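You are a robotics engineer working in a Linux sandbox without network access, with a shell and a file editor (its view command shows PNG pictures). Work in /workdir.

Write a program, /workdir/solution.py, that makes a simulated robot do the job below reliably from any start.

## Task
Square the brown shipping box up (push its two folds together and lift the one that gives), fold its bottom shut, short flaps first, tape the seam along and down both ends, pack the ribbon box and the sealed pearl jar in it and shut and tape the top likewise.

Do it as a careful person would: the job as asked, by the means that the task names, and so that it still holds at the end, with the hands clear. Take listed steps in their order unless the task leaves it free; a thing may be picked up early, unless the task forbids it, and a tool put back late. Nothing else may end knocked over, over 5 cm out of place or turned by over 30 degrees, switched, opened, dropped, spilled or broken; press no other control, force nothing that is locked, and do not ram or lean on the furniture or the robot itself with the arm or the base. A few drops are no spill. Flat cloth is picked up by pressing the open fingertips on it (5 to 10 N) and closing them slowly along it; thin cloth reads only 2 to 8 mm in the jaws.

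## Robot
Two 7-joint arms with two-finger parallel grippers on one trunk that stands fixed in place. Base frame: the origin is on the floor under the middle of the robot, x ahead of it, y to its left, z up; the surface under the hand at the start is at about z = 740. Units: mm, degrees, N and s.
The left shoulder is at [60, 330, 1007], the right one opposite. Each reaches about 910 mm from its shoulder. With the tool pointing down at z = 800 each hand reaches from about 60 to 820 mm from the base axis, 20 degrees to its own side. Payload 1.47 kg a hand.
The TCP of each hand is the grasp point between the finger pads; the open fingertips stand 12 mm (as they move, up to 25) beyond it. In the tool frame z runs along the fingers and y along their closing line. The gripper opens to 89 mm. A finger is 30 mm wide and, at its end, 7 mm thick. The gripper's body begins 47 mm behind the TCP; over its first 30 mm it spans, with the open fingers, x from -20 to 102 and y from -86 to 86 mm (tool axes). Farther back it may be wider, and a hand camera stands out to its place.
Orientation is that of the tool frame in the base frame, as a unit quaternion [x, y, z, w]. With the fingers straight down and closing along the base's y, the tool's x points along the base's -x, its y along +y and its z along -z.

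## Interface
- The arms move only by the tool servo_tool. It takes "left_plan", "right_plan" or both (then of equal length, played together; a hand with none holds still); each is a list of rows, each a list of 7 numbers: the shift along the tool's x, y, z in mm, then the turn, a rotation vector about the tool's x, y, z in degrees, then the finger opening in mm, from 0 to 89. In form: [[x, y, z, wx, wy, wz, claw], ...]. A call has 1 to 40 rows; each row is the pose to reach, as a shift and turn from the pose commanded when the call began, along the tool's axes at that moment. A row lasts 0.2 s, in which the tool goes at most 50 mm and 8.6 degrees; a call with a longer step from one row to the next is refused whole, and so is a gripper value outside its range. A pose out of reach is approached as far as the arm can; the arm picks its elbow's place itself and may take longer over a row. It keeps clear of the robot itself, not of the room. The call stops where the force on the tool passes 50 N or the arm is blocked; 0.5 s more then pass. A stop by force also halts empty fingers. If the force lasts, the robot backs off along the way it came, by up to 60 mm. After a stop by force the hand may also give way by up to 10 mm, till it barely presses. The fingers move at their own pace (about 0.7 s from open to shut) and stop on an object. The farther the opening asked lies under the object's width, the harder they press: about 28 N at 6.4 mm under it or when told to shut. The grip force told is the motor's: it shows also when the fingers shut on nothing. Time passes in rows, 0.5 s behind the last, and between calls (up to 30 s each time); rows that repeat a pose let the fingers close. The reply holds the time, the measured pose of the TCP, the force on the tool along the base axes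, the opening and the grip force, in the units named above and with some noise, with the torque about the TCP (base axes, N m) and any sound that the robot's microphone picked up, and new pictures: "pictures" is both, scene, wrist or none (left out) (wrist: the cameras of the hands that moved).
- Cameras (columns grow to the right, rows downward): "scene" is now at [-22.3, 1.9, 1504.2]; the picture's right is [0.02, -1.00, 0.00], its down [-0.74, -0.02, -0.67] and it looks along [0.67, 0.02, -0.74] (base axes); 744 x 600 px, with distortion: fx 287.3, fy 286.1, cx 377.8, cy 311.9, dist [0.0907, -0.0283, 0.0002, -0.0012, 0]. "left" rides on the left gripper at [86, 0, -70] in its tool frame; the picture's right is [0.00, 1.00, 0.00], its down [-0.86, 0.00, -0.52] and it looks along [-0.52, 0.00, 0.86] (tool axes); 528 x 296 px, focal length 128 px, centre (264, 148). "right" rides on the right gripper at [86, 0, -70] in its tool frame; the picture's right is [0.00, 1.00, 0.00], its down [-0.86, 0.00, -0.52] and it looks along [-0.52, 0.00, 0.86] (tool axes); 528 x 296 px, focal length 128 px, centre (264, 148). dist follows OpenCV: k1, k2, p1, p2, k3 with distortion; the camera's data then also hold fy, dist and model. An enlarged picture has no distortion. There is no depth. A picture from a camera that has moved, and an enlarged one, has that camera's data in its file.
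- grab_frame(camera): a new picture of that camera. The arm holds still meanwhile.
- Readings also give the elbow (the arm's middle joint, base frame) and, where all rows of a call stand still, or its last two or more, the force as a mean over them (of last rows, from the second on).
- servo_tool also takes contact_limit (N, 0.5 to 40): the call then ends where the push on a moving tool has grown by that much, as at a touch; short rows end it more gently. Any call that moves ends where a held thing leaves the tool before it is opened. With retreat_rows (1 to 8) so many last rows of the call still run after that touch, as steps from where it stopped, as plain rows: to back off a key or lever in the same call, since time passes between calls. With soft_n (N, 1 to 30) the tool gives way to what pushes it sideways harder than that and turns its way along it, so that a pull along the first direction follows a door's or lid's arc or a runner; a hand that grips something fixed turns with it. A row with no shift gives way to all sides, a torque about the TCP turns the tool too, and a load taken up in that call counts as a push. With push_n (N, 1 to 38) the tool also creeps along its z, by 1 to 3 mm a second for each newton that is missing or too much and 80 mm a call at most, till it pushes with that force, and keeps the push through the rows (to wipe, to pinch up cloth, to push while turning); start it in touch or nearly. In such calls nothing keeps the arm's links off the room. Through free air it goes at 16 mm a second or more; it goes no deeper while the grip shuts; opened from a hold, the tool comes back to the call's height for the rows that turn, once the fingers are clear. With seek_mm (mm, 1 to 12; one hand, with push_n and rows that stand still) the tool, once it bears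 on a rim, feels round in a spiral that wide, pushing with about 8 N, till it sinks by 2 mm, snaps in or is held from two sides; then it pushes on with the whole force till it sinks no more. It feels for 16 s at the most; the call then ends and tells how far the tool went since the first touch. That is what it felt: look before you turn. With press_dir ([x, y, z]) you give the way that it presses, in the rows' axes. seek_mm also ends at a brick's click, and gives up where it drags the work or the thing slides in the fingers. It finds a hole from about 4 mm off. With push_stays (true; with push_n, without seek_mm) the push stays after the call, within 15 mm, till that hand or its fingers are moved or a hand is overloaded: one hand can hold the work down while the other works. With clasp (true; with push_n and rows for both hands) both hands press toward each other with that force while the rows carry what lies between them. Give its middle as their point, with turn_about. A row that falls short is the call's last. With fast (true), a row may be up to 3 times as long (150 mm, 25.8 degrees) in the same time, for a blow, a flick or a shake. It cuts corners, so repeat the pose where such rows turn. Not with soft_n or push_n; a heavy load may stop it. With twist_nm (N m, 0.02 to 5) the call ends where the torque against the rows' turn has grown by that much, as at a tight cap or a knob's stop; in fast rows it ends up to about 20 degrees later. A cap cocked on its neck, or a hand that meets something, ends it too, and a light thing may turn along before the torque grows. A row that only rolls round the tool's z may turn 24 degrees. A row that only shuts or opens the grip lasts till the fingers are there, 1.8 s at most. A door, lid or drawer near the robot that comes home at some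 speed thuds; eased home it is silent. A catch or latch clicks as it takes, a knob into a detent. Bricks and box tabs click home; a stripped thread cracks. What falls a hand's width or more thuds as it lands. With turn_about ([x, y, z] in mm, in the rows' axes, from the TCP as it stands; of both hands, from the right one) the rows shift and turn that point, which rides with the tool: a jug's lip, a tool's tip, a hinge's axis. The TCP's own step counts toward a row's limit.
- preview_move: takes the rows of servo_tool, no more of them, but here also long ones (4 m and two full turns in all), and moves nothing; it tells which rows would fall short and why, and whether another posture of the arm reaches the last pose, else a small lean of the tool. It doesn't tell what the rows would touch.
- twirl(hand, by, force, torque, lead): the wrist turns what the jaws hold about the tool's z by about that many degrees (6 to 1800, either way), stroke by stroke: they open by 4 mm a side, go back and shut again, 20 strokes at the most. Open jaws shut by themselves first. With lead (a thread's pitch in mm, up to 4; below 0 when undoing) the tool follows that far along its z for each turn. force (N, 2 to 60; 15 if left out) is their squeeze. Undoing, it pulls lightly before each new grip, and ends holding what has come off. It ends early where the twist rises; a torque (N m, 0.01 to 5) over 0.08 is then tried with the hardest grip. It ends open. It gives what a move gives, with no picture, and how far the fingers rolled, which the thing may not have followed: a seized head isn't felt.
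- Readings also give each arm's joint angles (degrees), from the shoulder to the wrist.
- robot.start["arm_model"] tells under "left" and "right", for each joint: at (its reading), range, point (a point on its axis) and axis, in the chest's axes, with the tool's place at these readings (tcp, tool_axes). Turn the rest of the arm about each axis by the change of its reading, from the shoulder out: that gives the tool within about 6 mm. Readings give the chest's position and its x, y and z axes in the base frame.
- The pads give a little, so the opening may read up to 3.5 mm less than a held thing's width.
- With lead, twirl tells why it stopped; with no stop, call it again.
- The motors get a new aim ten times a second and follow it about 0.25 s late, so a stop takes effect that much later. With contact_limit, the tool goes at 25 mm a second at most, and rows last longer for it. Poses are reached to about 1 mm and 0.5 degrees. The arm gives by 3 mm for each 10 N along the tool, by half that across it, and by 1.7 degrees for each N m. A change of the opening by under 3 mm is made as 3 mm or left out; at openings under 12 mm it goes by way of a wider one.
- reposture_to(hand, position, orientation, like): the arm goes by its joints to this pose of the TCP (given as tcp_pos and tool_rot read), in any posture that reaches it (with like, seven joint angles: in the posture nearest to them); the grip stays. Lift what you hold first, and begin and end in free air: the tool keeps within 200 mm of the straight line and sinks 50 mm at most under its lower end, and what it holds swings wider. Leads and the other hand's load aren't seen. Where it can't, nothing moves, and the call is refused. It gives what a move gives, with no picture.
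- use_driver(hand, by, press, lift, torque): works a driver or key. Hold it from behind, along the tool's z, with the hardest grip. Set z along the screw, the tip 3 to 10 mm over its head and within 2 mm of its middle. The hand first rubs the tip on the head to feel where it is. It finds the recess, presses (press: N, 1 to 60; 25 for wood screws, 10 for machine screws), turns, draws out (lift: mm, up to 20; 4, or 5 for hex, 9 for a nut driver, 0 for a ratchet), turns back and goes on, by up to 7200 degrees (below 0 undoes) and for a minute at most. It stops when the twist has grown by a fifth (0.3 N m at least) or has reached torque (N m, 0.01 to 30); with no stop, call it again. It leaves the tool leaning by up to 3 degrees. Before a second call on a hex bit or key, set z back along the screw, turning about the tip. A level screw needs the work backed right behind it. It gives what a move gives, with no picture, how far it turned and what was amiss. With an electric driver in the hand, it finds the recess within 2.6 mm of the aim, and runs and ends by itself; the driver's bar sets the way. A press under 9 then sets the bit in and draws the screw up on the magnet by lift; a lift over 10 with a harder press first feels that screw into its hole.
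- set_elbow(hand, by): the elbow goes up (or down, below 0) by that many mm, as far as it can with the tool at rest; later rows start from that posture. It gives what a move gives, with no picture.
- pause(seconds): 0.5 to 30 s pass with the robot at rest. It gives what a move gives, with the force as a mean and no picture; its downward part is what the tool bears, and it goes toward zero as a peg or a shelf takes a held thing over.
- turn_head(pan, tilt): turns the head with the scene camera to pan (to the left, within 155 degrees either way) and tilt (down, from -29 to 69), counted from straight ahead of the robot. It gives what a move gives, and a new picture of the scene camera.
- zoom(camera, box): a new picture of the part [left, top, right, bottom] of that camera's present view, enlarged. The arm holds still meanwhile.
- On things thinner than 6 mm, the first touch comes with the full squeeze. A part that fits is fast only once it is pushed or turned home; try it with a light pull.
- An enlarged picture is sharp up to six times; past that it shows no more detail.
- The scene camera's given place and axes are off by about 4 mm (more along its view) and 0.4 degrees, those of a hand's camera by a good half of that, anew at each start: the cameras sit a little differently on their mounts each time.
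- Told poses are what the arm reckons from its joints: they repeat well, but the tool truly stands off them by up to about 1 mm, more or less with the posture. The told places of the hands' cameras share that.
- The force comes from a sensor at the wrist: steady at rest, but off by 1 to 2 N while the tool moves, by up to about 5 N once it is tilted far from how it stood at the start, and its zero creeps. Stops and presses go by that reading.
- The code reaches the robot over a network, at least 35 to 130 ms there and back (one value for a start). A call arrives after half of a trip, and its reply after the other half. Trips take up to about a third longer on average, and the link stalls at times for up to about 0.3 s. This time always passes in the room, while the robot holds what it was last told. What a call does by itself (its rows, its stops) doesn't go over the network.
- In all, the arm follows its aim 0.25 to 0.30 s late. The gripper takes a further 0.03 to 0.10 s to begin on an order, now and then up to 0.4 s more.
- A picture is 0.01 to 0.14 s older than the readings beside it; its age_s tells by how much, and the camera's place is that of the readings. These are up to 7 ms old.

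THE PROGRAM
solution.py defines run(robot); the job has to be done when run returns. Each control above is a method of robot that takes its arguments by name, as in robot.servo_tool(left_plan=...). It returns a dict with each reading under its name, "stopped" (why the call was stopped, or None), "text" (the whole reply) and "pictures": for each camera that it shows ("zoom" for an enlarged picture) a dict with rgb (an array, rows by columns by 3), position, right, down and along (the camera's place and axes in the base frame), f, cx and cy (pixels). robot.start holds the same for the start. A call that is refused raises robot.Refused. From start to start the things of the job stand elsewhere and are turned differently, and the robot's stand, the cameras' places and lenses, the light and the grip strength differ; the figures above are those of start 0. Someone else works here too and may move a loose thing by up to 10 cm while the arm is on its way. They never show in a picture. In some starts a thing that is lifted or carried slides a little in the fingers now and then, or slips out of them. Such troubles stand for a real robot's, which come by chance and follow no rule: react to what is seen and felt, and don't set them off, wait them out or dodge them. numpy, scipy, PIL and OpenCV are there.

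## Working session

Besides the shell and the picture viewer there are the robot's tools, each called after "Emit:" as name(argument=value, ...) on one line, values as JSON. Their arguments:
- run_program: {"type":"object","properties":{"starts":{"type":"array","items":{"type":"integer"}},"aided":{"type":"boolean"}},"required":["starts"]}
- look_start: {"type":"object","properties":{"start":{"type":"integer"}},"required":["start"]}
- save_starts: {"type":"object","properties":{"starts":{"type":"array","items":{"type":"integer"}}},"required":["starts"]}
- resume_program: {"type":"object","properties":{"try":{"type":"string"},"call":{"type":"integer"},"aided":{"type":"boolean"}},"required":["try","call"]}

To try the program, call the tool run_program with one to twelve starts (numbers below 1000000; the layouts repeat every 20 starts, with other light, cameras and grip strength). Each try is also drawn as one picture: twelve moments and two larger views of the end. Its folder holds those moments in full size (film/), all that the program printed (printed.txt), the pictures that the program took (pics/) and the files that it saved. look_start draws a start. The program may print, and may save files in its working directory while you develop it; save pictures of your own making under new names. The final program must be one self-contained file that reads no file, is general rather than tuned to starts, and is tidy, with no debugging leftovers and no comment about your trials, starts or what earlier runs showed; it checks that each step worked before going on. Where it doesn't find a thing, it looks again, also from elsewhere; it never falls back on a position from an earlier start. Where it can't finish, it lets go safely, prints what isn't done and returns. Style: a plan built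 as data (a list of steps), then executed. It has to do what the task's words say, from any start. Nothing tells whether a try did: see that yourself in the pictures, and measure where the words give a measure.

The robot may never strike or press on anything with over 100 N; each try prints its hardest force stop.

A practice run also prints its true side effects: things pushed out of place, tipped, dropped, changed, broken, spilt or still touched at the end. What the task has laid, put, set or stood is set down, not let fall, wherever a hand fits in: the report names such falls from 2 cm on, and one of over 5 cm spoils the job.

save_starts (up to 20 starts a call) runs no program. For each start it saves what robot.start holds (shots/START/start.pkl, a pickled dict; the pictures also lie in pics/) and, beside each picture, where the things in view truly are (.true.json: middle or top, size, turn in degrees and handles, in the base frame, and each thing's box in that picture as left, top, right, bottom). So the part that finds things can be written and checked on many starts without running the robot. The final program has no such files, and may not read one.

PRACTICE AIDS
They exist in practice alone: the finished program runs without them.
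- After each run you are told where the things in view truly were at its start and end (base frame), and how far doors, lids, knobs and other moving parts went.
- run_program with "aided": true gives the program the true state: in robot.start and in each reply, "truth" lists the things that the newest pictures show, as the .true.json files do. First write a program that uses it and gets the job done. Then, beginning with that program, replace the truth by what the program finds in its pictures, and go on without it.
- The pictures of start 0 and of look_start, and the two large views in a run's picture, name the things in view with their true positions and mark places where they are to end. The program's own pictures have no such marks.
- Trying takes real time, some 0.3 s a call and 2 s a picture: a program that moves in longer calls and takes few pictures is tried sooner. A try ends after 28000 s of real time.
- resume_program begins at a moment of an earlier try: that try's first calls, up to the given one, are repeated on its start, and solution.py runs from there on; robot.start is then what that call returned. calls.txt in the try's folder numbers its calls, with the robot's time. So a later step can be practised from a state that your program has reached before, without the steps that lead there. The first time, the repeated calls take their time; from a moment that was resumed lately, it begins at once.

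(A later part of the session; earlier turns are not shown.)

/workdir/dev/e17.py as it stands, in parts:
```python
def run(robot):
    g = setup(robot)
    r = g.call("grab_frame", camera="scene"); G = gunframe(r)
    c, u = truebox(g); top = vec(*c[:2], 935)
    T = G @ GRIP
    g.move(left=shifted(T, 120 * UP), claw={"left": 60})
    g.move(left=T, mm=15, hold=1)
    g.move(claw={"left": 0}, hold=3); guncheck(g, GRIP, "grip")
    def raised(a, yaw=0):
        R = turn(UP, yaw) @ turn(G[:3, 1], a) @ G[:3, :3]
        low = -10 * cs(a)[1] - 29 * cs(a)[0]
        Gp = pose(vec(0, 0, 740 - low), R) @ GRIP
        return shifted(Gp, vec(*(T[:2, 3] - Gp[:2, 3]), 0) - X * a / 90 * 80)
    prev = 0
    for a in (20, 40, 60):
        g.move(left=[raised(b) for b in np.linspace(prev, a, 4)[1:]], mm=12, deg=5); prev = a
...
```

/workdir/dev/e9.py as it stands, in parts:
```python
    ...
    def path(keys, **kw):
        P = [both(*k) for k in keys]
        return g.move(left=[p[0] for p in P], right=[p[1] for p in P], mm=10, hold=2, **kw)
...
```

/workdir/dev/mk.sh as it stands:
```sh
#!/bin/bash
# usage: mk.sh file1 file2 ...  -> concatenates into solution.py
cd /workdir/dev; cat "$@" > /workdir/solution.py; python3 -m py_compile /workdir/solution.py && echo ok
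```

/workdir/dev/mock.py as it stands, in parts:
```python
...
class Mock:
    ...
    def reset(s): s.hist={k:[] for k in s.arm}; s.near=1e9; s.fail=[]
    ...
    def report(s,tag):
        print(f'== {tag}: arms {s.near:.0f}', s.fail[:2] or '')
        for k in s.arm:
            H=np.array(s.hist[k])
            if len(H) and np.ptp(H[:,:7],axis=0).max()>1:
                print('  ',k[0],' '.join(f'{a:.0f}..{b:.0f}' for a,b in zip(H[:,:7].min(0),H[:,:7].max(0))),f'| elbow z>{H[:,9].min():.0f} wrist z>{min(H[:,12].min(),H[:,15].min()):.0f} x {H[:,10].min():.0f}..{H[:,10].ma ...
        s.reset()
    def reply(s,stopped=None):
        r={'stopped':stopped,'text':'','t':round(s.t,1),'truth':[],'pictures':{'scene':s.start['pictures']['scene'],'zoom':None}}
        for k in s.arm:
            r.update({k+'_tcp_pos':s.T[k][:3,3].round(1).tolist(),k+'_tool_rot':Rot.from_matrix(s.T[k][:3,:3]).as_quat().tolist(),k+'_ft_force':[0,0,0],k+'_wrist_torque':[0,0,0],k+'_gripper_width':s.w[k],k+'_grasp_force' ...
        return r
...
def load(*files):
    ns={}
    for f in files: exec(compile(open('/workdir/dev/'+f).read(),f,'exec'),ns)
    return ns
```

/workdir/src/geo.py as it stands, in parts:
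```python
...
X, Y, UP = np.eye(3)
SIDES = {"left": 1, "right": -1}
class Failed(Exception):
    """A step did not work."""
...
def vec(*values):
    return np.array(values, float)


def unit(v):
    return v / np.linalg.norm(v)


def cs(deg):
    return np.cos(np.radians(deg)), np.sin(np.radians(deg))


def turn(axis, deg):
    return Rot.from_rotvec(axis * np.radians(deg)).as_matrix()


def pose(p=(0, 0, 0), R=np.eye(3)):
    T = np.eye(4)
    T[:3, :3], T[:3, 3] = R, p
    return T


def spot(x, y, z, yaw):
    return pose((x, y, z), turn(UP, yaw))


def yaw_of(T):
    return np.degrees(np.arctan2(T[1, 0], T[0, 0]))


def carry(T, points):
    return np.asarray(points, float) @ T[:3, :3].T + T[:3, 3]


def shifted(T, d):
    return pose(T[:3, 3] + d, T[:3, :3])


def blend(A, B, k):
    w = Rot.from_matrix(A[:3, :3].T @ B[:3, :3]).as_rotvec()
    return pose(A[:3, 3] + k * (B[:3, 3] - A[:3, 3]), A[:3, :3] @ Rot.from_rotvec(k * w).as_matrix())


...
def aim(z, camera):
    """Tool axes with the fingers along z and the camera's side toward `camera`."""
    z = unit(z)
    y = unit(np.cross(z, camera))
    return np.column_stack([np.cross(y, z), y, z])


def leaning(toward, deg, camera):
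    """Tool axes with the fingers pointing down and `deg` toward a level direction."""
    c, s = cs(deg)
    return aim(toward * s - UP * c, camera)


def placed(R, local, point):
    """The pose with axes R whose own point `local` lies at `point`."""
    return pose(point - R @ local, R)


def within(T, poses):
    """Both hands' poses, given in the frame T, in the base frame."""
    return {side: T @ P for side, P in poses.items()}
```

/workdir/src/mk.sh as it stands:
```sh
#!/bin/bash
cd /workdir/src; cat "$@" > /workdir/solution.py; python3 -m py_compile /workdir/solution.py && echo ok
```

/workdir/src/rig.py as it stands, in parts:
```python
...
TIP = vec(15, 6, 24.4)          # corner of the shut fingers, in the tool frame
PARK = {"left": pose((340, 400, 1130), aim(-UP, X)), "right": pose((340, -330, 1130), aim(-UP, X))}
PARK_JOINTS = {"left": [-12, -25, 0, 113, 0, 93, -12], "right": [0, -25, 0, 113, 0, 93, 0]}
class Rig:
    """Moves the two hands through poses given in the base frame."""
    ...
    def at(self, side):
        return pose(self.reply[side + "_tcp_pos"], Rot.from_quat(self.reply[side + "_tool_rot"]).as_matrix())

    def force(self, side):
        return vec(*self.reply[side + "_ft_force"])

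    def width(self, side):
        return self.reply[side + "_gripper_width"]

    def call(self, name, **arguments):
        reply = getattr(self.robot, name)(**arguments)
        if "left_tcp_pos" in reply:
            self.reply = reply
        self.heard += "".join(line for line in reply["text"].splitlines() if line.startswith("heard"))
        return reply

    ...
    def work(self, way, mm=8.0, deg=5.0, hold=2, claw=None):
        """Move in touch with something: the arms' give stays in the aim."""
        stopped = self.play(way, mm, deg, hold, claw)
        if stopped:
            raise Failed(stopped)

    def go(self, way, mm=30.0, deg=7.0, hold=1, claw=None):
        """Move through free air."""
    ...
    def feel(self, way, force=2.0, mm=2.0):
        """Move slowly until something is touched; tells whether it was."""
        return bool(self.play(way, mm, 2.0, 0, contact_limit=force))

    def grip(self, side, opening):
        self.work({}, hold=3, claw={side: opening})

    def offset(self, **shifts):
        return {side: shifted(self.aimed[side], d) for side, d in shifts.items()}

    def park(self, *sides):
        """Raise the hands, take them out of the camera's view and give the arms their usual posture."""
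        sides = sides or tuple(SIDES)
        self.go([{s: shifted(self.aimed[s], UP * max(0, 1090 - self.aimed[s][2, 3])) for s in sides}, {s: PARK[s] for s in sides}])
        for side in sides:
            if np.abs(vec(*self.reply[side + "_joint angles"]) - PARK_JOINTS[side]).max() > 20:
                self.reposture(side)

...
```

```bash
cd /workdir/src; sed -i 's/(340, 400, 1130)/(380, 400, 1130)/; s/(340, -330, 1130)/(380, -330, 1130)/; s/PARK_JOINTS = .*/PARK_JOINTS = {"left": [-3, -27, -7, 117, -4, 90, -9], "right": [0, -28, 0, 118, 0, 90, 0]}/' rig.py
cat > acts.py <<'EOF'


# ---------------------------------------------------------------- handling the box
# A box frame lies on the table under the box's middle, x ahead and y to the left. Standing, x runs along the seam.

LONG, SHORT, FLAP, CARD = 204.0, 144.0, 70.0, 3.5
LYING, INVERTED, UPRIGHT = 104.0, 131.0, 64.0       # height of the walls' middle in each stance
RIM = 64.0                                          # from the walls' middle to the shut flaps' face


def drag(rig, start, stops):
    """Press the flat box with both hands and slide it through the given places."""
    def hands(F, height):
        return {side: placed(leaning(-sign * F[:3, 1], 10, F[:3, 0]), (0, 0, TIP[2]), carry(F, (0, sign * 90, height)))
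                for side, sign in SIDES.items()}

    rig.go([hands(start, 150), hands(start, 25)], claw={"left": 0, "right": 0})
    heights = {}
    for side in SIDES:
        if not rig.feel({side: hands(start, 0)[side]}, 3.0):
            raise Failed("the flat box was not felt")
        heights[side] = carry(rig.at(side), (0, 0, TIP[2]))[2] - start[2, 3] - 1.0
    rig.work([{side: hands(F, heights[side])[side] for side in SIDES} for F in [start, *stops]], 8, 3)
    rig.go(hands(stops[-1], 120))


def square(rig, F, line):
    """Push the flat box's folds together, lift the right one, bend the tube past square and lay it on a short wall."""
    def finger(side, tilt, y, z):
        sign = SIDES[side]
        return F @ placed(leaning(-sign * Y, tilt, X), (0, sign * TIP[1], TIP[2]), vec(line, y, z))

    def folds(left, right, low, lift):
        return {"left": finger("left", 15, 170 - left, low["left"]), "right": finger("right", 30, right - 170, low["right"] + lift)}

    def corners(angle, rise, tilts):
        (c, s), (c2, s2) = cs(rise), cs(angle - rise)
        return {"left": finger("left", tilts[0], 200 * c - 30, 200 * s + 3.5),
                "right": finger("right", tilts[1], -140 * c2 - 30, 140 * s2 + 4)}

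    def level(angle):
        c, s = cs(angle)
        return np.degrees(np.arctan2(140 * s, 200 + 140 * c))

    def pinched(angle):
        return corners(angle, level(angle) * min(1, (angle - 30) / 40), vec(15, 30) + vec(40, 25) * np.clip((angle - 40) / 60, 0, 1))

    rig.go([folds(-15, -15, dict.fromkeys(SIDES, height), 0) for height in (140, 15)], claw={"left": 0, "right": 0})
    low = {}
    for side in SIDES:
        if not rig.feel({side: folds(-15, -15, dict.fromkeys(SIDES, -8), 0)[side]}, 2.5, 1.0):
            raise Failed("the table was not felt beside the fold")
        low[side] = carry(rig.at(side), (0, SIDES[side] * TIP[1], TIP[2]))[2] - F[2, 3] + {"left": 0.3, "right": 3.0}[side]
    rig.work([folds(-15, -15, low, 0), folds(3, 3, low, 1)], 2)
    rig.work([folds(4, 7, low, 20), folds(10, 19, low, 28)], 2)
    rig.work([corners(35, 2, (15, 30))] + [pinched(angle) for angle in range(40, 139, 7)], 10, 7)
    rig.work([pinched(angle) for angle in (128, 120, 112)]
             + [corners(112 - 12 * k, level(112) + (92 - level(112)) * k, (55 - 10 * k, 55 - 8 * k)) for k in np.linspace(0, 1, 8)], 10, 7)
    across = F[:3, 1]
    rig.work(rig.offset(left=45 * across + 10 * UP, right=-30 * across), 5)
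    rig.go(rig.offset(left=40 * UP, right=-20 * across + 130 * UP))
    return F @ pose((0, -100, 0))


def roll(rig, start, height, goal, new_height, way, hold_at):
    """Clasp the long walls and turn the box a quarter, close over the table; with way = 1 its upper side goes ahead."""
    wrists = unit(UP - way * X)

    def clasp(half):
        axes = {side: aim(-sign * Y * cs(30)[0] - wrists * cs(30)[1], X + way * UP) for side, sign in SIDES.items()}
        return {side: placed(R, (0, np.sign(R[:, 1] @ wrists) * TIP[1], TIP[2]), hold_at + SIDES[side] * half * Y) for side, R in axes.items()}

    def body(k, clear):
        c, s = cs(90 * k)
        return blend(start, goal, k) @ pose((0, 0, height * c + new_height * s + clear), turn(Y, 90 * way * k))

    rig.go([within(body(0, 120), clasp(125)), within(body(0, 0), clasp(115))], claw={"left": 0, "right": 0})
    free = rig.force("left") - rig.force("right")
    rig.work(within(body(0, 0), clasp(80)), 6)
    for half in (75, 72, 69, 66, 63):
        rig.work(within(body(0, 0), clasp(half)), 2)
        if (rig.force("left") - rig.force("right") - free) @ start[:3, 1] > 2 * 4.0:
            break
    else:
        raise Failed("the box was not felt between the hands")
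    rig.work([within(body(k, 14), clasp(half)) for k in np.linspace(0, 1, 13)] + [within(body(1, 9), clasp(half))], 14, 5)
    rig.feel(within(body(1, -12), clasp(half)), 2.5, 1.5)
    across = goal[:3, 1]
    rig.work(rig.offset(left=30 * across, right=-30 * across), 5)
    rig.go(rig.offset(left=30 * across + 80 * UP, right=-30 * across + 80 * UP))


def on_flap(R, hinge, inward, angle, radius, face):
    """Shut fingers with axes R against a flap's outer (face = 1) or inner (-1) face; at 90 degrees the flap is shut."""
    c, s = cs(angle)
    along, normal = inward * s + UP * c, face * (UP * s - inward * c)
    corners = np.array([TIP * (i, j, 1) for i in (-1, 1) for j in (-1, 1)]) @ R.T
    leading = corners[np.argsort(-face * corners @ inward)[:2]].mean(0)
    return pose(hinge + radius * along + normal * (CARD / 2 + leading @ normal - (corners @ normal).min()) - leading, R)


def fold_short(rig, B, top, bend):
    """Fold both short flaps in, `bend` degrees, so that they spring back to about level."""
    def hands(angle):
        tilt, radius = np.interp(angle, (100, 160), (16, 3)), np.interp(angle, (0, 75, 165), (48, 38, 44))
        return {side: B @ on_flap(leaning(-sign * X, tilt, sign * X), vec(sign * LONG / 2, 0, top - 6), -sign * X, angle, radius, 1)
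                for side, sign in SIDES.items()}

    between = {"right": pose((400, B[1, 3] - 220, 1110), aim(-UP, Y))}
    rig.go([between, {side: shifted(T, 70 * UP) for side, T in hands(-20).items()}], claw={"left": 0, "right": 0})
    rig.work([hands(angle) for angle in np.linspace(-20, bend, 19)], hold=4)
    rig.work([hands(angle) for angle in np.linspace(bend, 55, 10)])
    rig.go(rig.offset(left=100 * UP, right=100 * UP))
    rig.go(between)


def fold_long(rig, B, top, first):
    """Crease both long flaps shut, taking them from `first` degrees; they spring half open again."""
    def hands(angle):
        tilt = max(40, 5 - angle)
        return {side: B @ on_flap(leaning(-sign * Y, tilt, X), vec(0, sign * SHORT / 2, top - 2), -sign * Y, angle, 50, 1)
                for side, sign in SIDES.items()}

    wide = {side: shifted(T, SIDES[side] * 30 * B[:3, 1]) for side, T in hands(first).items()}
    rig.go([{side: shifted(T, 90 * UP) for side, T in wide.items()}, wide], claw={"left": 0, "right": 0})
    rig.work([hands(angle) for angle in np.linspace(first, 96, 14)], hold=4)
    rig.work([hands(angle) for angle in np.linspace(96, 25, 8)], 10)
    rig.go(rig.offset(left=60 * UP, right=60 * UP))


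def flare_long(rig, B, top):
    """Bend both long flaps outward, so that a hand fits into the box."""
    def hands(angle):
        return {side: B @ on_flap(leaning(-sign * Y, 12, X), vec(0, sign * SHORT / 2, top - 2), -sign * Y, angle, 52, -1)
                for side, sign in SIDES.items()}

    rig.go([{side: shifted(T, height * UP) for side, T in hands(14).items()} for height in (90, 40)], claw={"left": 0, "right": 0})
    rig.work([hands(angle) for angle in np.linspace(14, -100, 13)], hold=4)
    rig.work([hands(angle) for angle in np.linspace(-100, -30, 8)], 10)
    rig.go(rig.offset(left=80 * UP, right=80 * UP))


# ---------------------------------------------------------------- handling the tape gun
# The gun's frame: on the roller's axis, x from the handle to the roller, z up as it lies. It tapes toward its -y.

ROLLER, GUN_AXIS = 12.0, 29.0
GUN_GRIP = pose((-192, 30.5, 4), leaning(X, 30, X))
TAIL = 55.0


def gun_raised(G, grip, angle):
    """The hand's pose with the gun raised from its place G on its nose, which slides on the table."""
    c, s = cs(angle)
    hand = pose((0, 0, G[2, 3] + GUN_AXIS * (c - 1) + 10 * s), G[:3, :3] @ turn(Y, angle)) @ grip
    hand[:2, 3] = (G @ grip)[:2, 3] - G[:2, 0] * angle / 60 * np.clip(G[0, 3] - 600, 0, 100)
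    return hand


def gun_taping(B, s, z, lean):
    """The gun with its roller over the seam at s, height z, and its handle leaning ahead."""
    return B @ pose((s, 0, z), turn(Y, lean) @ np.column_stack([-UP, -X, Y]))


def gun_transit(G, B, top, grip):
    """The hand's way from the raised gun's place to the near end of the box."""
    raised, ready = gun_raised(G, grip, 60), gun_taping(B, -LONG / 2 - 45, top - TAIL, 2) @ grip
    beside = shifted(ready, 20 * UP + max(150, raised[1, 3] - ready[1, 3]) * Y)
    beside[0, 3] = max(beside[0, 3], 340)
    return [{"left": T} for T in (shifted(raised, 30 * UP), beside, shifted(ready, 20 * UP + 130 * Y), ready)]


def press_seam(rig, B, top, s, lean):
    """Hold both long flaps down with the right hand, a finger on either side of the seam."""
    def hand(height):
        return {"right": B @ placed(leaning(-X, lean, X), (-TIP[0] if lean else 0, 0, 22.5), vec(s, 0, top + height))}

    rig.go([hand(90), hand(45)], claw={"right": 62})
    free = rig.force("right")[2]
    rig.work(hand(2), 5)
    depth = -2
    while (push := rig.force("right")[2] - free) < 9 or (push < 18 and rig.at("right")[2, 3] > hand(0.5)["right"][2, 3]):
        depth += 2
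        if depth > 18:
            raise Failed("the flaps were not felt under the hand")
        rig.work(hand(-depth), 2)


def tape_seam(rig, B, top, grip):
    """Roll tape up the near wall, along the seam and down the far wall, and cut it there."""
    end, ahead = LONG / 2 + CARD / 2, B[:3, 0]
    shift = np.zeros(2)

    def hand(s, z, lean):
        return {"left": gun_taping(B, s + shift[0], top + z + shift[1], lean) @ grip}

    def settle(s, z, lean, normal, force):
        """Press the roller on the card with about that force."""
        direction, give = (ahead * normal[0] + UP * normal[1]), (0.9 if normal[0] else 0.3)
        for _ in range(6):
            excess = (rig.force("left") - free) @ direction - force
            if abs(excess) < 0.3 * force:
                return
            shift[:] += np.multiply(normal, np.clip(excess * give, -3, 3))
            rig.work(hand(s, z, lean), 2)
        raise Failed("the roller does not bear on the box")

    def corner(sign, angles, lean):
        return [hand(sign * (end + (ROLLER - 3) * cs(a)[1]), (ROLLER - 2) * cs(a)[0] - 1, lean) for a in angles]

    press_seam(rig, B, top, 70, 15)
    free, rig.heard = rig.force("left"), ""
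    wall = end + ROLLER - 4
    rig.work(hand(-wall - 18, -TAIL, 2))
    if not rig.feel(hand(-wall + 12, -TAIL, 2), 2.0, 1.5):
        raise Failed("the near wall was not felt")
    shift[0] = (rig.at("left")[:3, 3] - hand(-wall, -TAIL, 2)["left"][:3, 3]) @ ahead + 2
    rig.work(hand(-wall, -TAIL, 2), 2)
    settle(-wall, -TAIL, 2, (-1, 0), 4)
    print("wall", shift, rig.force("left") - free)
    rig.work(corner(-1, (90, 60, 30, 0), 2) + [hand(-85, ROLLER - 2, 2)], 4)
    print("top", shift, rig.force("left") - free)
    settle(-85, ROLLER - 2, 2, (0, 1), 9)
    rig.work(hand(-25, ROLLER - 2, 2), 6)
    print("top", shift, rig.force("left") - free)
    settle(-25, ROLLER - 2, 2, (0, 1), 10)
    rig.go([rig.offset(right=50 * UP), rig.offset(right=70 * UP - 170 * B[:3, 1])])
    for s, lean in ((30, 15), (65, 35), (92, 52)):
        rig.work(hand(s, ROLLER - 2, lean), 6, 3)
        print("top", shift, rig.force("left") - free)
        settle(s, ROLLER - 2, lean, (0, 1), 8)
    rig.go(rig.offset(right=-160 * ahead))
    press_seam(rig, B, top, -75, 0)
    rig.work(corner(1, (0, 30, 60, 90), 52) + [hand(wall, -10, 52)], 3)
    print("far", shift, rig.force("left") - free)
    settle(wall, -10, 52, (1, 0), 4)
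    rig.work(hand(wall, -TAIL, 52), 4)
    print("far", shift, rig.force("left") - free)
    for lean in (44, 39, 34, 29):
        rig.work(hand(wall, -TAIL, lean), 3, 2)
        if "snap" in rig.heard:
            break
    print(lean, rig.heard)
    rig.work(hand(wall + 25, -TAIL, 40), 4, 3)
    rig.go([hand(wall + 25, 50, 30), hand(0, 70, 10)][:1])
    rig.go([rig.offset(right=50 * UP), rig.offset(right=90 * UP - 200 * B[:3, 1])])
    rig.go(hand(40, 60, 5))
EOF
cat > devx.py <<'EOF'


def thing(r, name):
    return next((t for t in r["truth"] if t["name"] == name), None)


def show(rig, tag=""):
    r = rig.call("grab_frame", camera="scene")
    T = {t["name"].replace("brown shipping box", "").strip(): t for t in r["truth"] if "shipping" in t["name"]}
    P = {k: np.array(T[k]["centre"]) for k in ("left wall", "right wall", "back wall", "") if k in T}
    B = None
    if "left wall" in P and "right wall" in P:
        c, u = (P["left wall"] + P["right wall"]) / 2, unit(P["left wall"] - P["right wall"])
    elif "" in P and "back wall" in P:
        c, u = (P[""] + P["back wall"]) / 2, unit(np.cross(UP, P[""] - P["back wall"]))
    else:
        c = None
    if c is not None:
        u = u * np.sign(u[0]); B = spot(c[0], c[1], 740, np.degrees(np.arctan2(u[1], u[0])))
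    print(f"[{tag}]", " ".join("".join(w[0] for w in k.split()) + f"={t['now']:.0f}" for k, t in T.items() if "now" in t and abs(t["now"]) > 3 and k not in ("back wall", "right wall")),
          None if c is None else (np.round(c).astype(int).tolist(), round(yaw_of(B), 1)))
    return B, r


def truegun(r):
    t = thing(r, "red tape gun")
    return spot(*t["centre"][:2], 769, t["yaw"]) @ pose((142, -50.5, 0))


def guncheck(rig, H, tag):
    t = thing(rig.call("grab_frame", camera="left"), "red tape gun")
    Gi = np.linalg.inv(rig.at("left") @ np.linalg.inv(H))
    print("  gun", tag, t and np.round(carry(Gi, t["centre"]) - vec(-142, 50.5, 0), 1), t and np.round(carry(Gi, t["handles"][0]) - vec(-234.7, 32.7, 0), 1))


def zoom(rig, point, span):
    c = rig.call("grab_frame", camera="scene")["pictures"]["scene"]
    d = np.asarray(point, float) - c["position"]; z = d @ c["along"]
    u, v = c["cx"] + c["f"] * (d @ c["right"]) / z, c["cy"] + c["f"] * (d @ c["down"]) / z
    hh = span / 2 * c["f"] / z; hw = hh * 744 / 600
    rig.call("zoom", camera="scene", box=[int(u - hw), int(v - hh), int(u + hw), int(v + hh)])


def resumed(robot):
    rig = Rig(robot)
    rig.claw = {s: float(np.clip(rig.width(s), 0, 89)) * (rig.reply[s + "_grasp_force"] < 10) for s in SIDES}
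    return rig


def do_tape(rig, G, B, top):
    rig.go([{"left": shifted(G @ GUN_GRIP, 120 * UP)}], claw={"left": 54})
    rig.go({"left": G @ GUN_GRIP}, 15); rig.grip("left", 0); guncheck(rig, GUN_GRIP, "grip")
    rig.work([{"left": gun_raised(G, GUN_GRIP, a)} for a in range(6, 61, 6)], 12); guncheck(rig, GUN_GRIP, "raised")
    rig.go(gun_transit(G, B, top, GUN_GRIP), 20, 6); guncheck(rig, GUN_GRIP, "ready")
    tape_seam(rig, B, top, GUN_GRIP); guncheck(rig, GUN_GRIP, "taped")
    high = gun_raised(G, GUN_GRIP, 60)
    side = shifted(rig.aimed["left"], 220 * Y)
    rig.go([{"left": side}, {"left": shifted(high, 90 * UP)}, {"left": shifted(high, 12 * UP)}], 20, 6)
    print(rig.feel({"left": shifted(high, -10 * UP)}, 1.5), rig.at("left")[2, 3] - high[2, 3])
    rig.work([{"left": gun_raised(G, GUN_GRIP, a)} for a in range(60, -1, -6)], 10); guncheck(rig, GUN_GRIP, "laid")
    rig.grip("left", 54); rig.go(rig.offset(left=100 * UP)); rig.park()
EOF
cat > x1.py <<'EOF'


def run(robot):
    rig = resumed(robot)
    rig.park()
    B, r = show(rig, "start"); G = truegun(r)
    do_tape(rig, G, B, 195)
    B, r = show(rig, "taped"); print(np.round(truegun(r)[:3, 3] - G[:3, 3]), yaw_of(truegun(r)) - yaw_of(G))
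    W = spot(440, 80, 740, 0)
    roll(rig, B, INVERTED, W, LYING, -1, vec(0, 0, 20)); rig.park(); show(rig, "lying"); zoom(rig, (440, 80, 850), 350)
    roll(rig, W, LYING, W, UPRIGHT, -1, vec(35, 0, 30)); rig.park(); B, r = show(rig, "upright")
    flare_long(rig, B, 128); rig.park(); show(rig, "flared"); zoom(rig, (440, 80, 850), 350)
EOF
cat > ../dev/t2.py <<'EOF'
import sys; sys.path.insert(0,'/workdir/dev')
from mock import *
old=load('base.py','kin.py')
ns={}
for f in ('geo.py','rig.py','acts.py','devx.py'): exec(compile(open('/workdir/src/'+f).read(),f,'exec'),ns)
globals().update(ns); ns['print']=lambda *a:None; ns['guncheck']=lambda *a:None
xb,yb,gx,gy,gyaw=map(float,sys.argv[1:6])
m=Mock(old); rig=Rig(m); rig.park(); m.reset()
B=spot(xb,yb,740,0); G=spot(gx,gy,769,gyaw)@pose((142,-50.5,0))
H=GUN_GRIP
for top in (195,128):
    rig.go({"left":G@H}); rig.work([{"left": gun_raised(G,H,a)} for a in range(6,61,6)]); m.report('raise')
    rig.go(gun_transit(G,B,top,H)); m.report('transit')
    rig.go({"right": B @ placed(leaning(-X, 15, X), (-15,0,22), vec(70,0,top))})
    P=lambda s,z,l:{"left":gun_taping(B,s,top+z,l)@H}
    rig.go([P(-112,-55,2),P(-112,10,2),P(-25,10,2)]); m.report('tape1')
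    rig.go(rig.offset(right=70*UP-170*Y)); rig.go([P(92,10,52)]); rig.go({"right": B @ placed(leaning(-X,0,X),(0,0,22),vec(-75,0,top))})
    rig.go([P(112,-55,52),P(112,-55,30),P(137,50,30)]); m.report('tape2'); rig.park(); m.reset()
flare_long(rig,B,128); m.report('flare'); rig.park(); m.reset()
fold_short(rig,B,128,160); m.report('short'); rig.park(); m.reset()
fold_long(rig,B,128,-60); m.report('long')
EOF
cd ..; python3 dev/t2.py 360 40 401 340 -3; python3 dev/t2.py 450 120 578 472 -8 | head -24
```

```text
== raise: arms 650 [('left', [355.0, 335.0, 828.0]), ('left', [352.0, 329.0, 800.0])]
   l -3..3 -46..-7 -6..-1 124..181 -3..-0 4..87 -8..-1 | elbow z>1247 wrist z>948 x 190..407
== transit: arms 492 
   l -24..3 -87..-6 -17..24 119..167 -1..85 92..114 -1..93 | elbow z>1072 wrist z>1091 x 118..421
== tape1: arms 192 
   l -33..-18 -87..-54 22..30 142..166 82..86 102..108 82..93 | elbow z>1072 wrist z>1147 x 118..241
   r 1..19 -28..25 3..25 88..118 -0..6 79..91 3..44 | elbow z>1252 wrist z>1097 x 314..461
== tape2: arms 203 
   l -50..-24 -54..51 30..62 74..142 35..82 71..102 82..134 | elbow z>1166 wrist z>1068 x 241..632
   r 4..19 -9..21 20..39 91..126 1..8 61..88 24..54 | elbow z>1262 wrist z>1107 x 240..459
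== raise: arms 650 [('left', [355.0, 335.0, 828.0]), ('left', [352.0, 329.0, 800.0])]
   l -3..3 -46..-7 -6..-1 124..181 -3..-0 4..87 -8..-1 | elbow z>1247 wrist z>948 x 190..407
== transit: arms 509 
   l -23..3 -90..-5 -18..33 122..178 -1..93 92..109 -1..90 | elbow z>1054 wrist z>1081 x 118..422
== tape1: arms 189 
   l -31..-9 -89..-53 26..35 151..177 85..93 97..102 74..90 | elbow z>1054 wrist z>1081 x 118..243
   r 7..24 -28..27 -2..18 94..121 -1..5 71..90 5..41 | elbow z>1244 wrist z>1030 x 313..459
== tape2: arms 201 
   l -52..-24 -53..55 35..66 77..151 33..85 64..97 74..128 | elbow z>1144 wrist z>1001 x 243..634
   r 11..27 -3..24 14..31 98..132 1..7 49..78 23..58 | elbow z>1255 wrist z>1040 x 245..457
== flare: arms 147 
   l -2..11 -32..-22 -5..21 119..154 -1..24 45..91 -6..20 | elbow z>1283 wrist z>1030 x 284..303
   r 15..27 -30..-11 -7..15 119..147 -3..19 40..90 8..34 | elbow z>1287 wrist z>1030 x 289..303
== short: arms 148 
   l -2..19 -28..25 -7..19 81..123 -3..5 49..92 -9..39 | elbow z>1251 wrist z>1005 x 305..508
   r 16..64 -29..2 -11..10 114..140 -21..-4 41..92 -117..0 | elbow z>1288 wrist z>1005 x 138..332
== long: arms 186 
   l -2..27 -31..-7 -30..-1 119..157 2..66 40..90 -57..-8 | elbow z>1284 wrist z>958 x 285..318
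   r 15..52 -36..-7 -41..-11 121..157 1..79 30..89 -54..5 | elbow z>1273 wrist z>958 x 284..315
== raise: arms 650 
   l -3..26 -29..19 -43..-8 110..149 -4..97 12..87 -112..-10 | elbow z>1268 wrist z>903 x 306..486
== transit: arms 541 
   l 4..26 -54..19 -68..-7 94..159 -5..56 77..127 -26..82 | elbow z>1222 wrist z>1091 x 209..494
== tape1: arms 197 [('right', [540.0, 120.0, 952.0]), ('right', [540.0, 120.0, 952.0])]
   l 11..14 -53..-26 -11..-7 132..159 55..57 75..80 78..87 | elbow z>1223 wrist z>1148 x 209..331
   r 1..30 -27..51 3..23 43..117 -7..4 83..98 3..45 | elbow z>1152 wrist z>1108 x 317..538
== tape2: arms 197 [('right', [540.0, 96.0, 962.0]), ('left', [675.0, 124.0, 1087.0])]
   l 2..15 -26..53 -18..-11 36..132 57..75 78..116 81..125 | elbow z>1144 wrist z>1098 x 331..674
   r 13..30 17..51 22..29 42..99 -9..-2 66..100 33..61 | elbow z>1152 wrist z>1107 x 339..550
== raise: arms 659 
   l -3..26 -29..19 -43..-8 110..149 -4..97 12..87 -112..-10 | elbow z>1268 wrist z>903 x 306..486
== transit: arms 557 
   l 6..26 -52..21 -67..-12 98..167 -5..56 67..120 -26..75 | elbow z>1226 wrist z>1081 x 211..494
== tape1: arms 191 
   l 17..22 -51..-25 -18..-12 139..167 54..58 65..71 70..80 | elbow z>1231 wrist z>1081 x 211..333
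   r 8..35 -27..62 -3..15 36..118 -3..3 77..94 6..43 | elbow z>1101 wrist z>1030 x 317..550
== tape2: arms 204 [('left', [675.0, 124.0, 1020.0]), ('left', [675.0, 124.0, 1020.0])]
   l 3..24 -25..67 -25..-18 37..139 57..78 71..114 73..117 | elbow z>1076 wrist z>1017 x 333..700
   r 17..37 20..53 15..21 49..105 -9..0 56..90 30..61 | elbow z>1141 wrist z>1040 x 338..549
== flare: arms 147 
   l -2..8 -28..-7 -6..8 117..141 -2..17 47..90 -7..10 | elbow z>1291 wrist z>1030 x 309..375
   r 16..31 -29..12 -8..12 99..123 -3..12 41..90 9..40 | elbow z>1283 wrist z>1030 x 310..391
== short: arms 141 
```

```bash
cd /workdir; sed -i 's/^H=GUN_GRIP/H=pose((-186,30.5,3),leaning(X,float(sys.argv[6]),X))/; s/P(-112,-55,2),P(-112,10,2),P(-25,10,2)/P(-112,-55,5),P(-112,10,5),P(-25,10,5)/; s/^flare_long/sys.exit(); flare_long/' dev/t2.py; sed -i 's/-LONG \/ 2 - 45, top - TAIL, 2)/-LONG \/ 2 - 36, top - TAIL, 5)/' src/acts.py
for a in "365 40 401 340 -3 15" "365 0 401 340 -3 18" "400 80 578 472 -8 15" ; do echo "#### $a"; python3 dev/t2.py $a | grep -v "^   r" | cut -c1-120 | paste - - | cut -c1-200; done
```

```text
#### 365 40 401 340 -3 15
== raise: arms 648 	   l -3..4 -38..8 -6..-0 117..176 -3..0 -1..100 -8..-1 | elbow z>1270 wrist z>917 x 219..477
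== transit: arms 495 	   l -25..2 -78..8 -21..24 110..174 -1..97 99..119 -1..85 | elbow z>1115 wrist z>1062 x 143..486
== tape1: arms 186 	   l -27..-13 -78..-46 20..28 149..174 92..97 99..102 76..87 | elbow z>1115 wrist z>1107 x 143..259
== tape2: arms 198 	   l -37..-24 -46..39 28..47 91..149 60..92 73..99 76..118 | elbow z>1208 wrist z>1042 x 259..588
== raise: arms 649 	   l -3..4 -38..8 -6..-0 117..176 -3..0 -1..100 -8..-1 | elbow z>1270 wrist z>917 x 219..477
== transit: arms 581 [('left', [213.0, 95.0, 1009.0]), ('left', [213.0, 69.0, 1005.0])]	   l -23..2 -69..9 -22..2 112..180 -1..71 100..114 -1..70 | elbow z>1161 wrist z>1052 x 150..486
== tape1: arms 184 	   l -16..-5 -69..-37 2..25 155..180 71..99 86..100 66..78 | elbow z>1161 wrist z>1039 x 150..265
== tape2: arms 197 	   l -19..-13 -37..42 23..28 91..155 66..91 74..86 66..109 | elbow z>1194 wrist z>975 x 265..594
#### 365 0 401 340 -3 18
== raise: arms 649 	   l -3..5 -39..5 -6..0 120..178 -3..1 -7..97 -8..-1 | elbow z>1267 wrist z>914 x 208..465
== transit: arms 456 	   l -21..2 -77..5 -20..34 112..172 -1..104 93..117 -1..88 | elbow z>1120 wrist z>1067 x 144..475
== tape1: arms 182 	   l -27..-9 -76..-47 28..35 146..170 96..104 93..97 80..91 | elbow z>1121 wrist z>1114 x 144..259
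== tape2: arms 195 	   l -44..-24 -47..45 35..59 87..146 51..96 63..95 80..124 | elbow z>1189 wrist z>1047 x 259..596
== raise: arms 649 	   l -3..5 -39..5 -6..0 120..178 -3..1 -7..97 -8..-1 | elbow z>1267 wrist z>914 x 208..465
== transit: arms 478 	   l -20..2 -73..6 -20..38 114..180 -1..111 81..112 -1..77 | elbow z>1141 wrist z>1047 x 147..475
== tape1: arms 180 	   l -19..2 -65..-39 30..38 152..176 96..111 81..86 70..81 | elbow z>1167 wrist z>1047 x 148..264
== tape2: arms 194 	   l -30..-17 -39..47 35..45 88..152 57..96 64..85 70..115 | elbow z>1175 wrist z>980 x 264..601
#### 400 80 578 472 -8 15
== raise: arms 663 	   l -5..8 -28..26 -24..-7 96..140 -8..33 15..102 -52..-10 | elbow z>1251 wrist z>917 x 311..553
== transit: arms 522 	   l -10..9 -60..31 -55..2 81..170 -9..79 83..139 -25..76 | elbow z>1199 wrist z>1062 x 181..560
== tape1: arms 187 	   l 2..3 -60..-32 1..2 144..170 77..79 82..85 72..82 | elbow z>1200 wrist z>1106 x 181..296
== tape2: arms 199 	   l 0..2 -32..40 -1..1 80..144 76..77 83..97 74..117 | elbow z>1198 wrist z>1042 x 296..625
== raise: arms 673 	   l -6..8 -28..25 -23..-7 96..140 -8..32 15..102 -51..-10 | elbow z>1251 wrist z>917 x 311..553
== transit: arms 541 	   l -11..11 -54..32 -52..-3 84..176 -9..80 74..132 -25..65 | elbow z>1222 wrist z>1040 x 188..560
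== tape1: arms 185 	   l 11..12 -52..-27 -6..-3 150..176 77..80 74..76 59..72 | elbow z>1229 wrist z>1040 x 188..301
== tape2: arms 198 	   l 6..12 -27..46 -11..-6 80..150 77..81 76..99 64..109 | elbow z>1173 wrist z>975 x 301..629
```

```bash
cd /workdir/src; sed -i 's/^GUN_GRIP = .*/GUN_GRIP = pose((-186, 30.5, 3), leaning(X, 15, X))/' acts.py
python3 - <<'EOF'
s=open('/workdir/src/acts.py').read()
a,b=s.split("    press_seam(rig, B, top, 70, 15)")
b=b.replace("-TAIL, 2)","-TAIL, 5)").replace("-TAIL, 2, ","-TAIL, 5, ").replace("(90, 60, 30, 0), 2)","(90, 60, 30, 0), 5)").replace("ROLLER - 2, 2)","ROLLER - 2, 5)").replace("ROLLER - 2, 2, ","ROLLER - 2, 5, ")
b=b.replace("rig.go([hand(wall + 25, 50, 30), hand(0, 70, 10)][:1])","rig.go(hand(wall + 25, 50, 25))")
open('/workdir/src/acts.py','w').write(a+"    press_seam(rig, B, top, 70, 15)"+b)
EOF
sed -i 's/W = spot(440, 80, 740, 0)/W = spot(400, 60, 740, 0)/; s/(440, 80, 850)/(400, 60, 850)/g' x1.py; ./mk.sh geo.py rig.py acts.py devx.py x1.py
```

```text
ok
```

Emit:
resume_program(try="024_start0", call=69, aided=true)

```text
start 0: the program crashed; ended at 135 s after 8 calls; force stops 0; side effects: tape gun is still touched; picture: runs/028_start0/film.png
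truly, at the start (base frame, mm): ribbon box middle [693.0, -241.0, 764.0], turned -74.0 degrees; brown shipping box inside top [450.0, 205.0, 813.0], turned -107.0 degrees; sealed pearl jar middle [437.0, -292.0, 771.0], turned 25.0 degrees; red tape gun middle [521.0, 445.0, 769.0], turned 2.0 degrees; brown shipping box left wall middle [511.0, 218.0, 748.0], turned to 2.0 degrees (shut 90.0, open 0.0); upper foot middle [500.0, -615.0, 753.0], turned -2.0 degrees; swift spindle middle [465.0, -517.0, 790.0], turned 90.0 degrees; brown shipping box left bottom flap middle [423.0, 245.0, 748.0], turned to 0.0 degrees (shut 90.0, open 0.0); brown shipping box left top flap middle [599.0, 190.0, 748.0], turned to 0.0 degrees (shut 90.0, open 0.0); bearing ring middle [525.0, -517.0, 768.0], turned 90.0 degrees; yarn peg middle [445.0, -465.0, 789.0], turned 90.0 degrees; yarn peg middle [495.0, -465.0, 789.0], turned 90.0 degrees; brown shipping box front bottom flap middle [410.0, 218.0, 742.0], turned to 0.0 degrees (shut 90.0, open 0.0); brown shipping box front top flap middle [594.0, 160.0, 742.0], turned to 0.0 degrees (shut 90.0, open 0.0); yarn peg middle [545.0, -465.0, 789.0], turned 90.0 degrees; bearing ring middle [585.0, -517.0, 768.0], turned 90.0 degrees
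truly, at the end (base frame, mm): brown shipping box middle [451.0, 157.0, 871.0], turned 178.0 degrees; ribbon box middle [693.0, -241.0, 764.0], turned -74.0 degrees; brown shipping box inside top [448.0, 85.0, 926.0], turned 178.0 degrees; sealed pearl jar middle [437.0, -292.0, 771.0], turned 25.0 degrees; red tape gun middle [431.0, 439.0, 885.0], turned 2.0 degrees; brown shipping box front bottom flap middle [450.0, 130.0, 956.0], turned to 47.9 degrees (shut 90.0, open 0.0); brown shipping box front top flap middle [451.0, 156.0, 775.0], turned to 1.6 degrees (shut 90.0, open 0.0); brown shipping box right bottom flap middle [378.0, 86.0, 921.0], turned to 101.9 degrees (shut 90.0, open 0.0); brown shipping box right wall middle [343.0, 88.0, 871.0], turned to 87.2 degrees (shut 90.0, open 0.0); brown shipping box left bottom flap middle [512.0, 84.0, 922.0], turned to 100.1 degrees (shut 90.0, open 0.0); yarn peg middle [445.0, -465.0, 789.0], turned 90.0 degrees; brown shipping box left wall middle [547.0, 81.0, 871.0], turned to 87.2 degrees (shut 90.0, open 0.0); brown shipping box right top flap middle [343.0, 89.0, 779.0], turned to -0.0 degrees (shut 90.0, open 0.0); yarn peg middle [495.0, -465.0, 789.0], turned 90.0 degrees; brown shipping box back bottom flap middle [440.0, 40.0, 956.0], turned to 48.6 degrees (shut 90.0, open 0.0); brown shipping box left top flap middle [547.0, 81.0, 779.0], turned to 0.0 degrees (shut 90.0, open 0.0)
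truly, parts that move: brown shipping box left wall turns from 90 (shut) to 0 (open) degrees: 2 at the start, 2 to 87.2 on the way, 87.2 at the end; brown shipping box left bottom flap turns from 90 (shut) to 0 (open) degrees: 0 at the start, 0 to 100.1 on the way, 100.1 at the end; brown shipping box left top flap turns from 90 (shut) to 0 (open) degrees: 0 at the start, 0 to 0 on the way, 0 at the end; brown shipping box front bottom flap turns from 90 (shut) to 0 (open) degrees: 0 at the start, 0 to 47.9 on the way, 47.9 at the end; brown shipping box front top flap turns from 90 (shut) to 0 (open) degrees: 0 at the start, 0 to 1.6 on the way, 1.6 at the end; brown shipping box back bottom flap turns from 90 (shut) to 0 (open) degrees: 48.6 at the start, 48.6 to 48.6 on the way, 48.6 at the end; brown shipping box right bottom flap turns from 90 (shut) to 0 (open) degrees: 101.9 at the start, 101.9 to 101.9 on the way, 101.9 at the end; brown shipping box back wall turns from 90 (shut) to 0 (open) degrees: 92.8 at the start, 92.8 to 92.8 on the way, 92.8 at the end
[start] fbf=48 rbf=102 lbf=100 bbf=49 None
  gun grip [ 1.4 -2.7 -1. ] [ 0.3 -3.3 -0.8]
  gun raised [ 1.  -3.2 -2. ] [ 0.4 -1.9  0.2]
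Traceback (most recent call last):
  File "solution.py", line 493, in run
    do_tape(rig, G, B, 195)
    ~~~~~~~^^^^^^^^^^^^^^^^
  File "solution.py", line 479, in do_tape
    rig.go(gun_transit(G, B, top, GUN_GRIP), 20, 6); guncheck(rig, GUN_GRIP, "ready")
           ~~~~~~~~~~~^^^^^^^^^^^^^^^^^^^^^
  File "solution.py", line 345, in gun_transit
    raised, ready = gun_raised(G, grip, 60), gun_taping(B, -LONG / 2 - 36, top - TAIL, 5) @ grip
                                             ~~~~~~~~~~^^^^^^^^^^^^^^^^^^^^^^^^^^^^^^^^^^
  File "solution.py", line 340, in gun_taping
    return B @ pose((s, 0, z), turn(Y, lean) @ np.column_stack([-UP, -X, Y]))
           ~~^~~~~~~~~~~~~~~~~~~~~~~~~~~~~~~~~~~~~~~~~~~~~~~~~~~~~~~~~~~~~~~~
ValueError: matmul: Input operand 0 does not have enough dimensions (has 0, gufunc core with signature (n?,k),(k,m?)->(n?,m?) requires 1)
```

```bash
cd /workdir/src; python3 - <<'EOF'
s=open('devx.py').read()
a=s.index("    P = {k: np.array"); b=s.index("    if c is not None:")
s=s[:a]+'''    c = None
    def mid(side):
        for k, f in ((side + " wall", "centre"), (side + " bottom flap", "pivot"), (side + " top flap", "pivot")):
            if k in T:
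                return np.array(T[k][f], float)
        return np.array(T[""]["centre"], float) if side == "front" and "" in T else None
    L, R, F, K = (mid(s) for s in ("left", "right", "front", "back"))
    if L is not None and R is not None:
        c, u = (L + R) / 2, unit(L - R)
    elif F is not None and K is not None:
        c = (F + K) / 2; u = vec(*cs(T["inside"]["yaw"]), 0) if "inside" in T else unit(np.cross(UP, F - K))
'''+s[b:]
open('devx.py','w').write(s)
EOF
./mk.sh geo.py rig.py acts.py devx.py x1.py
```

```text
ok
```

Emit:
resume_program(try="024_start0", call=69, aided=true)

```text
start 0: the program crashed; ended at 147 s after 11 calls; force stops 0; side effects: tape gun is still touched; picture: runs/029_start0/film.png
truly, at the start (base frame, mm): ribbon box middle [693.0, -241.0, 764.0], turned -74.0 degrees; brown shipping box inside top [450.0, 205.0, 813.0], turned -107.0 degrees; sealed pearl jar middle [437.0, -292.0, 771.0], turned 25.0 degrees; red tape gun middle [521.0, 445.0, 769.0], turned 2.0 degrees; brown shipping box left wall middle [511.0, 218.0, 748.0], turned to 2.0 degrees (shut 90.0, open 0.0); upper foot middle [500.0, -615.0, 753.0], turned -2.0 degrees; swift spindle middle [465.0, -517.0, 790.0], turned 90.0 degrees; brown shipping box left bottom flap middle [423.0, 245.0, 748.0], turned to 0.0 degrees (shut 90.0, open 0.0); brown shipping box left top flap middle [599.0, 190.0, 748.0], turned to 0.0 degrees (shut 90.0, open 0.0); bearing ring middle [525.0, -517.0, 768.0], turned 90.0 degrees; yarn peg middle [445.0, -465.0, 789.0], turned 90.0 degrees; yarn peg middle [495.0, -465.0, 789.0], turned 90.0 degrees; brown shipping box front bottom flap middle [410.0, 218.0, 742.0], turned to 0.0 degrees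 (shut 90.0, open 0.0); brown shipping box front top flap middle [594.0, 160.0, 742.0], turned to 0.0 degrees (shut 90.0, open 0.0); yarn peg middle [545.0, -465.0, 789.0], turned 90.0 degrees; bearing ring middle [585.0, -517.0, 768.0], turned 90.0 degrees
truly, at the end (base frame, mm): brown shipping box middle [451.0, 157.0, 871.0], turned 178.0 degrees; ribbon box middle [693.0, -241.0, 764.0], turned -74.0 degrees; brown shipping box inside top [448.0, 85.0, 926.0], turned 178.0 degrees; sealed pearl jar middle [437.0, -292.0, 771.0], turned 25.0 degrees; red tape gun middle [272.0, 88.0, 1026.0], turned -160.0 degrees; brown shipping box back bottom flap middle [440.0, 40.0, 956.0], turned to 48.6 degrees (shut 90.0, open 0.0); brown shipping box left bottom flap middle [512.0, 84.0, 922.0], turned to 100.1 degrees (shut 90.0, open 0.0); brown shipping box front bottom flap middle [450.0, 130.0, 956.0], turned to 47.9 degrees (shut 90.0, open 0.0); brown shipping box right bottom flap middle [378.0, 86.0, 921.0], turned to 101.9 degrees (shut 90.0, open 0.0); brown shipping box left wall middle [547.0, 81.0, 871.0], turned to 87.2 degrees (shut 90.0, open 0.0); brown shipping box back wall middle [439.0, 13.0, 871.0], turned to 92.8 degrees (shut 90.0, open 0.0); brown shipping box right wall middle [343.0, 88.0, 871.0], turned to 87.2 degrees (shut 90.0, open 0.0); brown shipping box left top flap middle [547.0, 81.0, 779.0], turned to 0.0 degrees (shut 90.0, open 0.0); brown shipping box back top flap middle [439.0, 13.0, 775.0], turned to 0.3 degrees (shut 90.0, open 0.0); brown shipping box right top flap middle [343.0, 89.0, 779.0], turned to -0.0 degrees (shut 90.0, open 0.0); brown shipping box front top flap middle [451.0, 156.0, 775.0], turned to 1.6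 degrees (shut 90.0, open 0.0)
truly, parts that move: brown shipping box left wall turns from 90 (shut) to 0 (open) degrees: 2 at the start, 2 to 87.2 on the way, 87.2 at the end; brown shipping box left bottom flap turns from 90 (shut) to 0 (open) degrees: 0 at the start, 0 to 100.1 on the way, 100.1 at the end; brown shipping box left top flap turns from 90 (shut) to 0 (open) degrees: 0 at the start, 0 to 0 on the way, 0 at the end; brown shipping box front bottom flap turns from 90 (shut) to 0 (open) degrees: 0 at the start, 0 to 47.9 on the way, 47.9 at the end; brown shipping box front top flap turns from 90 (shut) to 0 (open) degrees: 0 at the start, 0 to 1.6 on the way, 1.6 at the end; brown shipping box back bottom flap turns from 90 (shut) to 0 (open) degrees: 48.6 at the start, 48.6 to 48.6 on the way, 48.6 at the end; brown shipping box right bottom flap turns from 90 (shut) to 0 (open) degrees: 101.9 at the start, 101.9 to 101.9 on the way, 101.9 at the end; brown shipping box back wall turns from 90 (shut) to 0 (open) degrees: 92.8 at the start, 92.8 to 92.8 on the way, 92.8 at the end
[start] fbf=48 rbf=102 lbf=100 bbf=49 ([445, 84, 900], np.float64(-2.0))
  gun grip [ 1.4 -2.7 -1. ] [ 0.3 -3.3 -0.8]
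  gun raised [ 1.  -2.7 -3.1] [ 0.1 -2.2  0.3]
  gun ready [ 1.2 -2.3 -3.5] [ 0.1 -1.4 -0.3]
Traceback (most recent call last):
  File "solution.py", line 496, in run
    do_tape(rig, G, B, 195)
    ~~~~~~~^^^^^^^^^^^^^^^^
  File "solution.py", line 483, in do_tape
    tape_seam(rig, B, top, GUN_GRIP); guncheck(rig, GUN_GRIP, "taped")
    ~~~~~~~~~^^^^^^^^^^^^^^^^^^^^^^^
  File "solution.py", line 389, in tape_seam
    press_seam(rig, B, top, 70, 15)
    ~~~~~~~~~~^^^^^^^^^^^^^^^^^^^^^
  File "solution.py", line 356, in press_seam
    rig.go([hand(90), hand(45)], claw={"right": 62})
    ~~~~~~^^^^^^^^^^^^^^^^^^^^^^^^^^^^^^^^^^^^^^^^^^
  File "solution.py", line 155, in go
    raise Failed(f"the {side} hand fell short of its place")
<run_path>.Failed: the right hand fell short of its place
```

```bash
cd /workdir/src; sed -i 's/(-TIP\[0\] if lean else 0, 0, 22.5)/(TIP[0] if lean else 0, 0, 22.5)/; s/press_seam(rig, B, top, 70, 15)/press_seam(rig, B, top, 72, 10)/' acts.py; sed -i 's/round(yaw_of(B), 1))/round(float(yaw_of(B)), 1))/' devx.py; ./mk.sh geo.py rig.py acts.py devx.py x1.py
```

```text
ok
```

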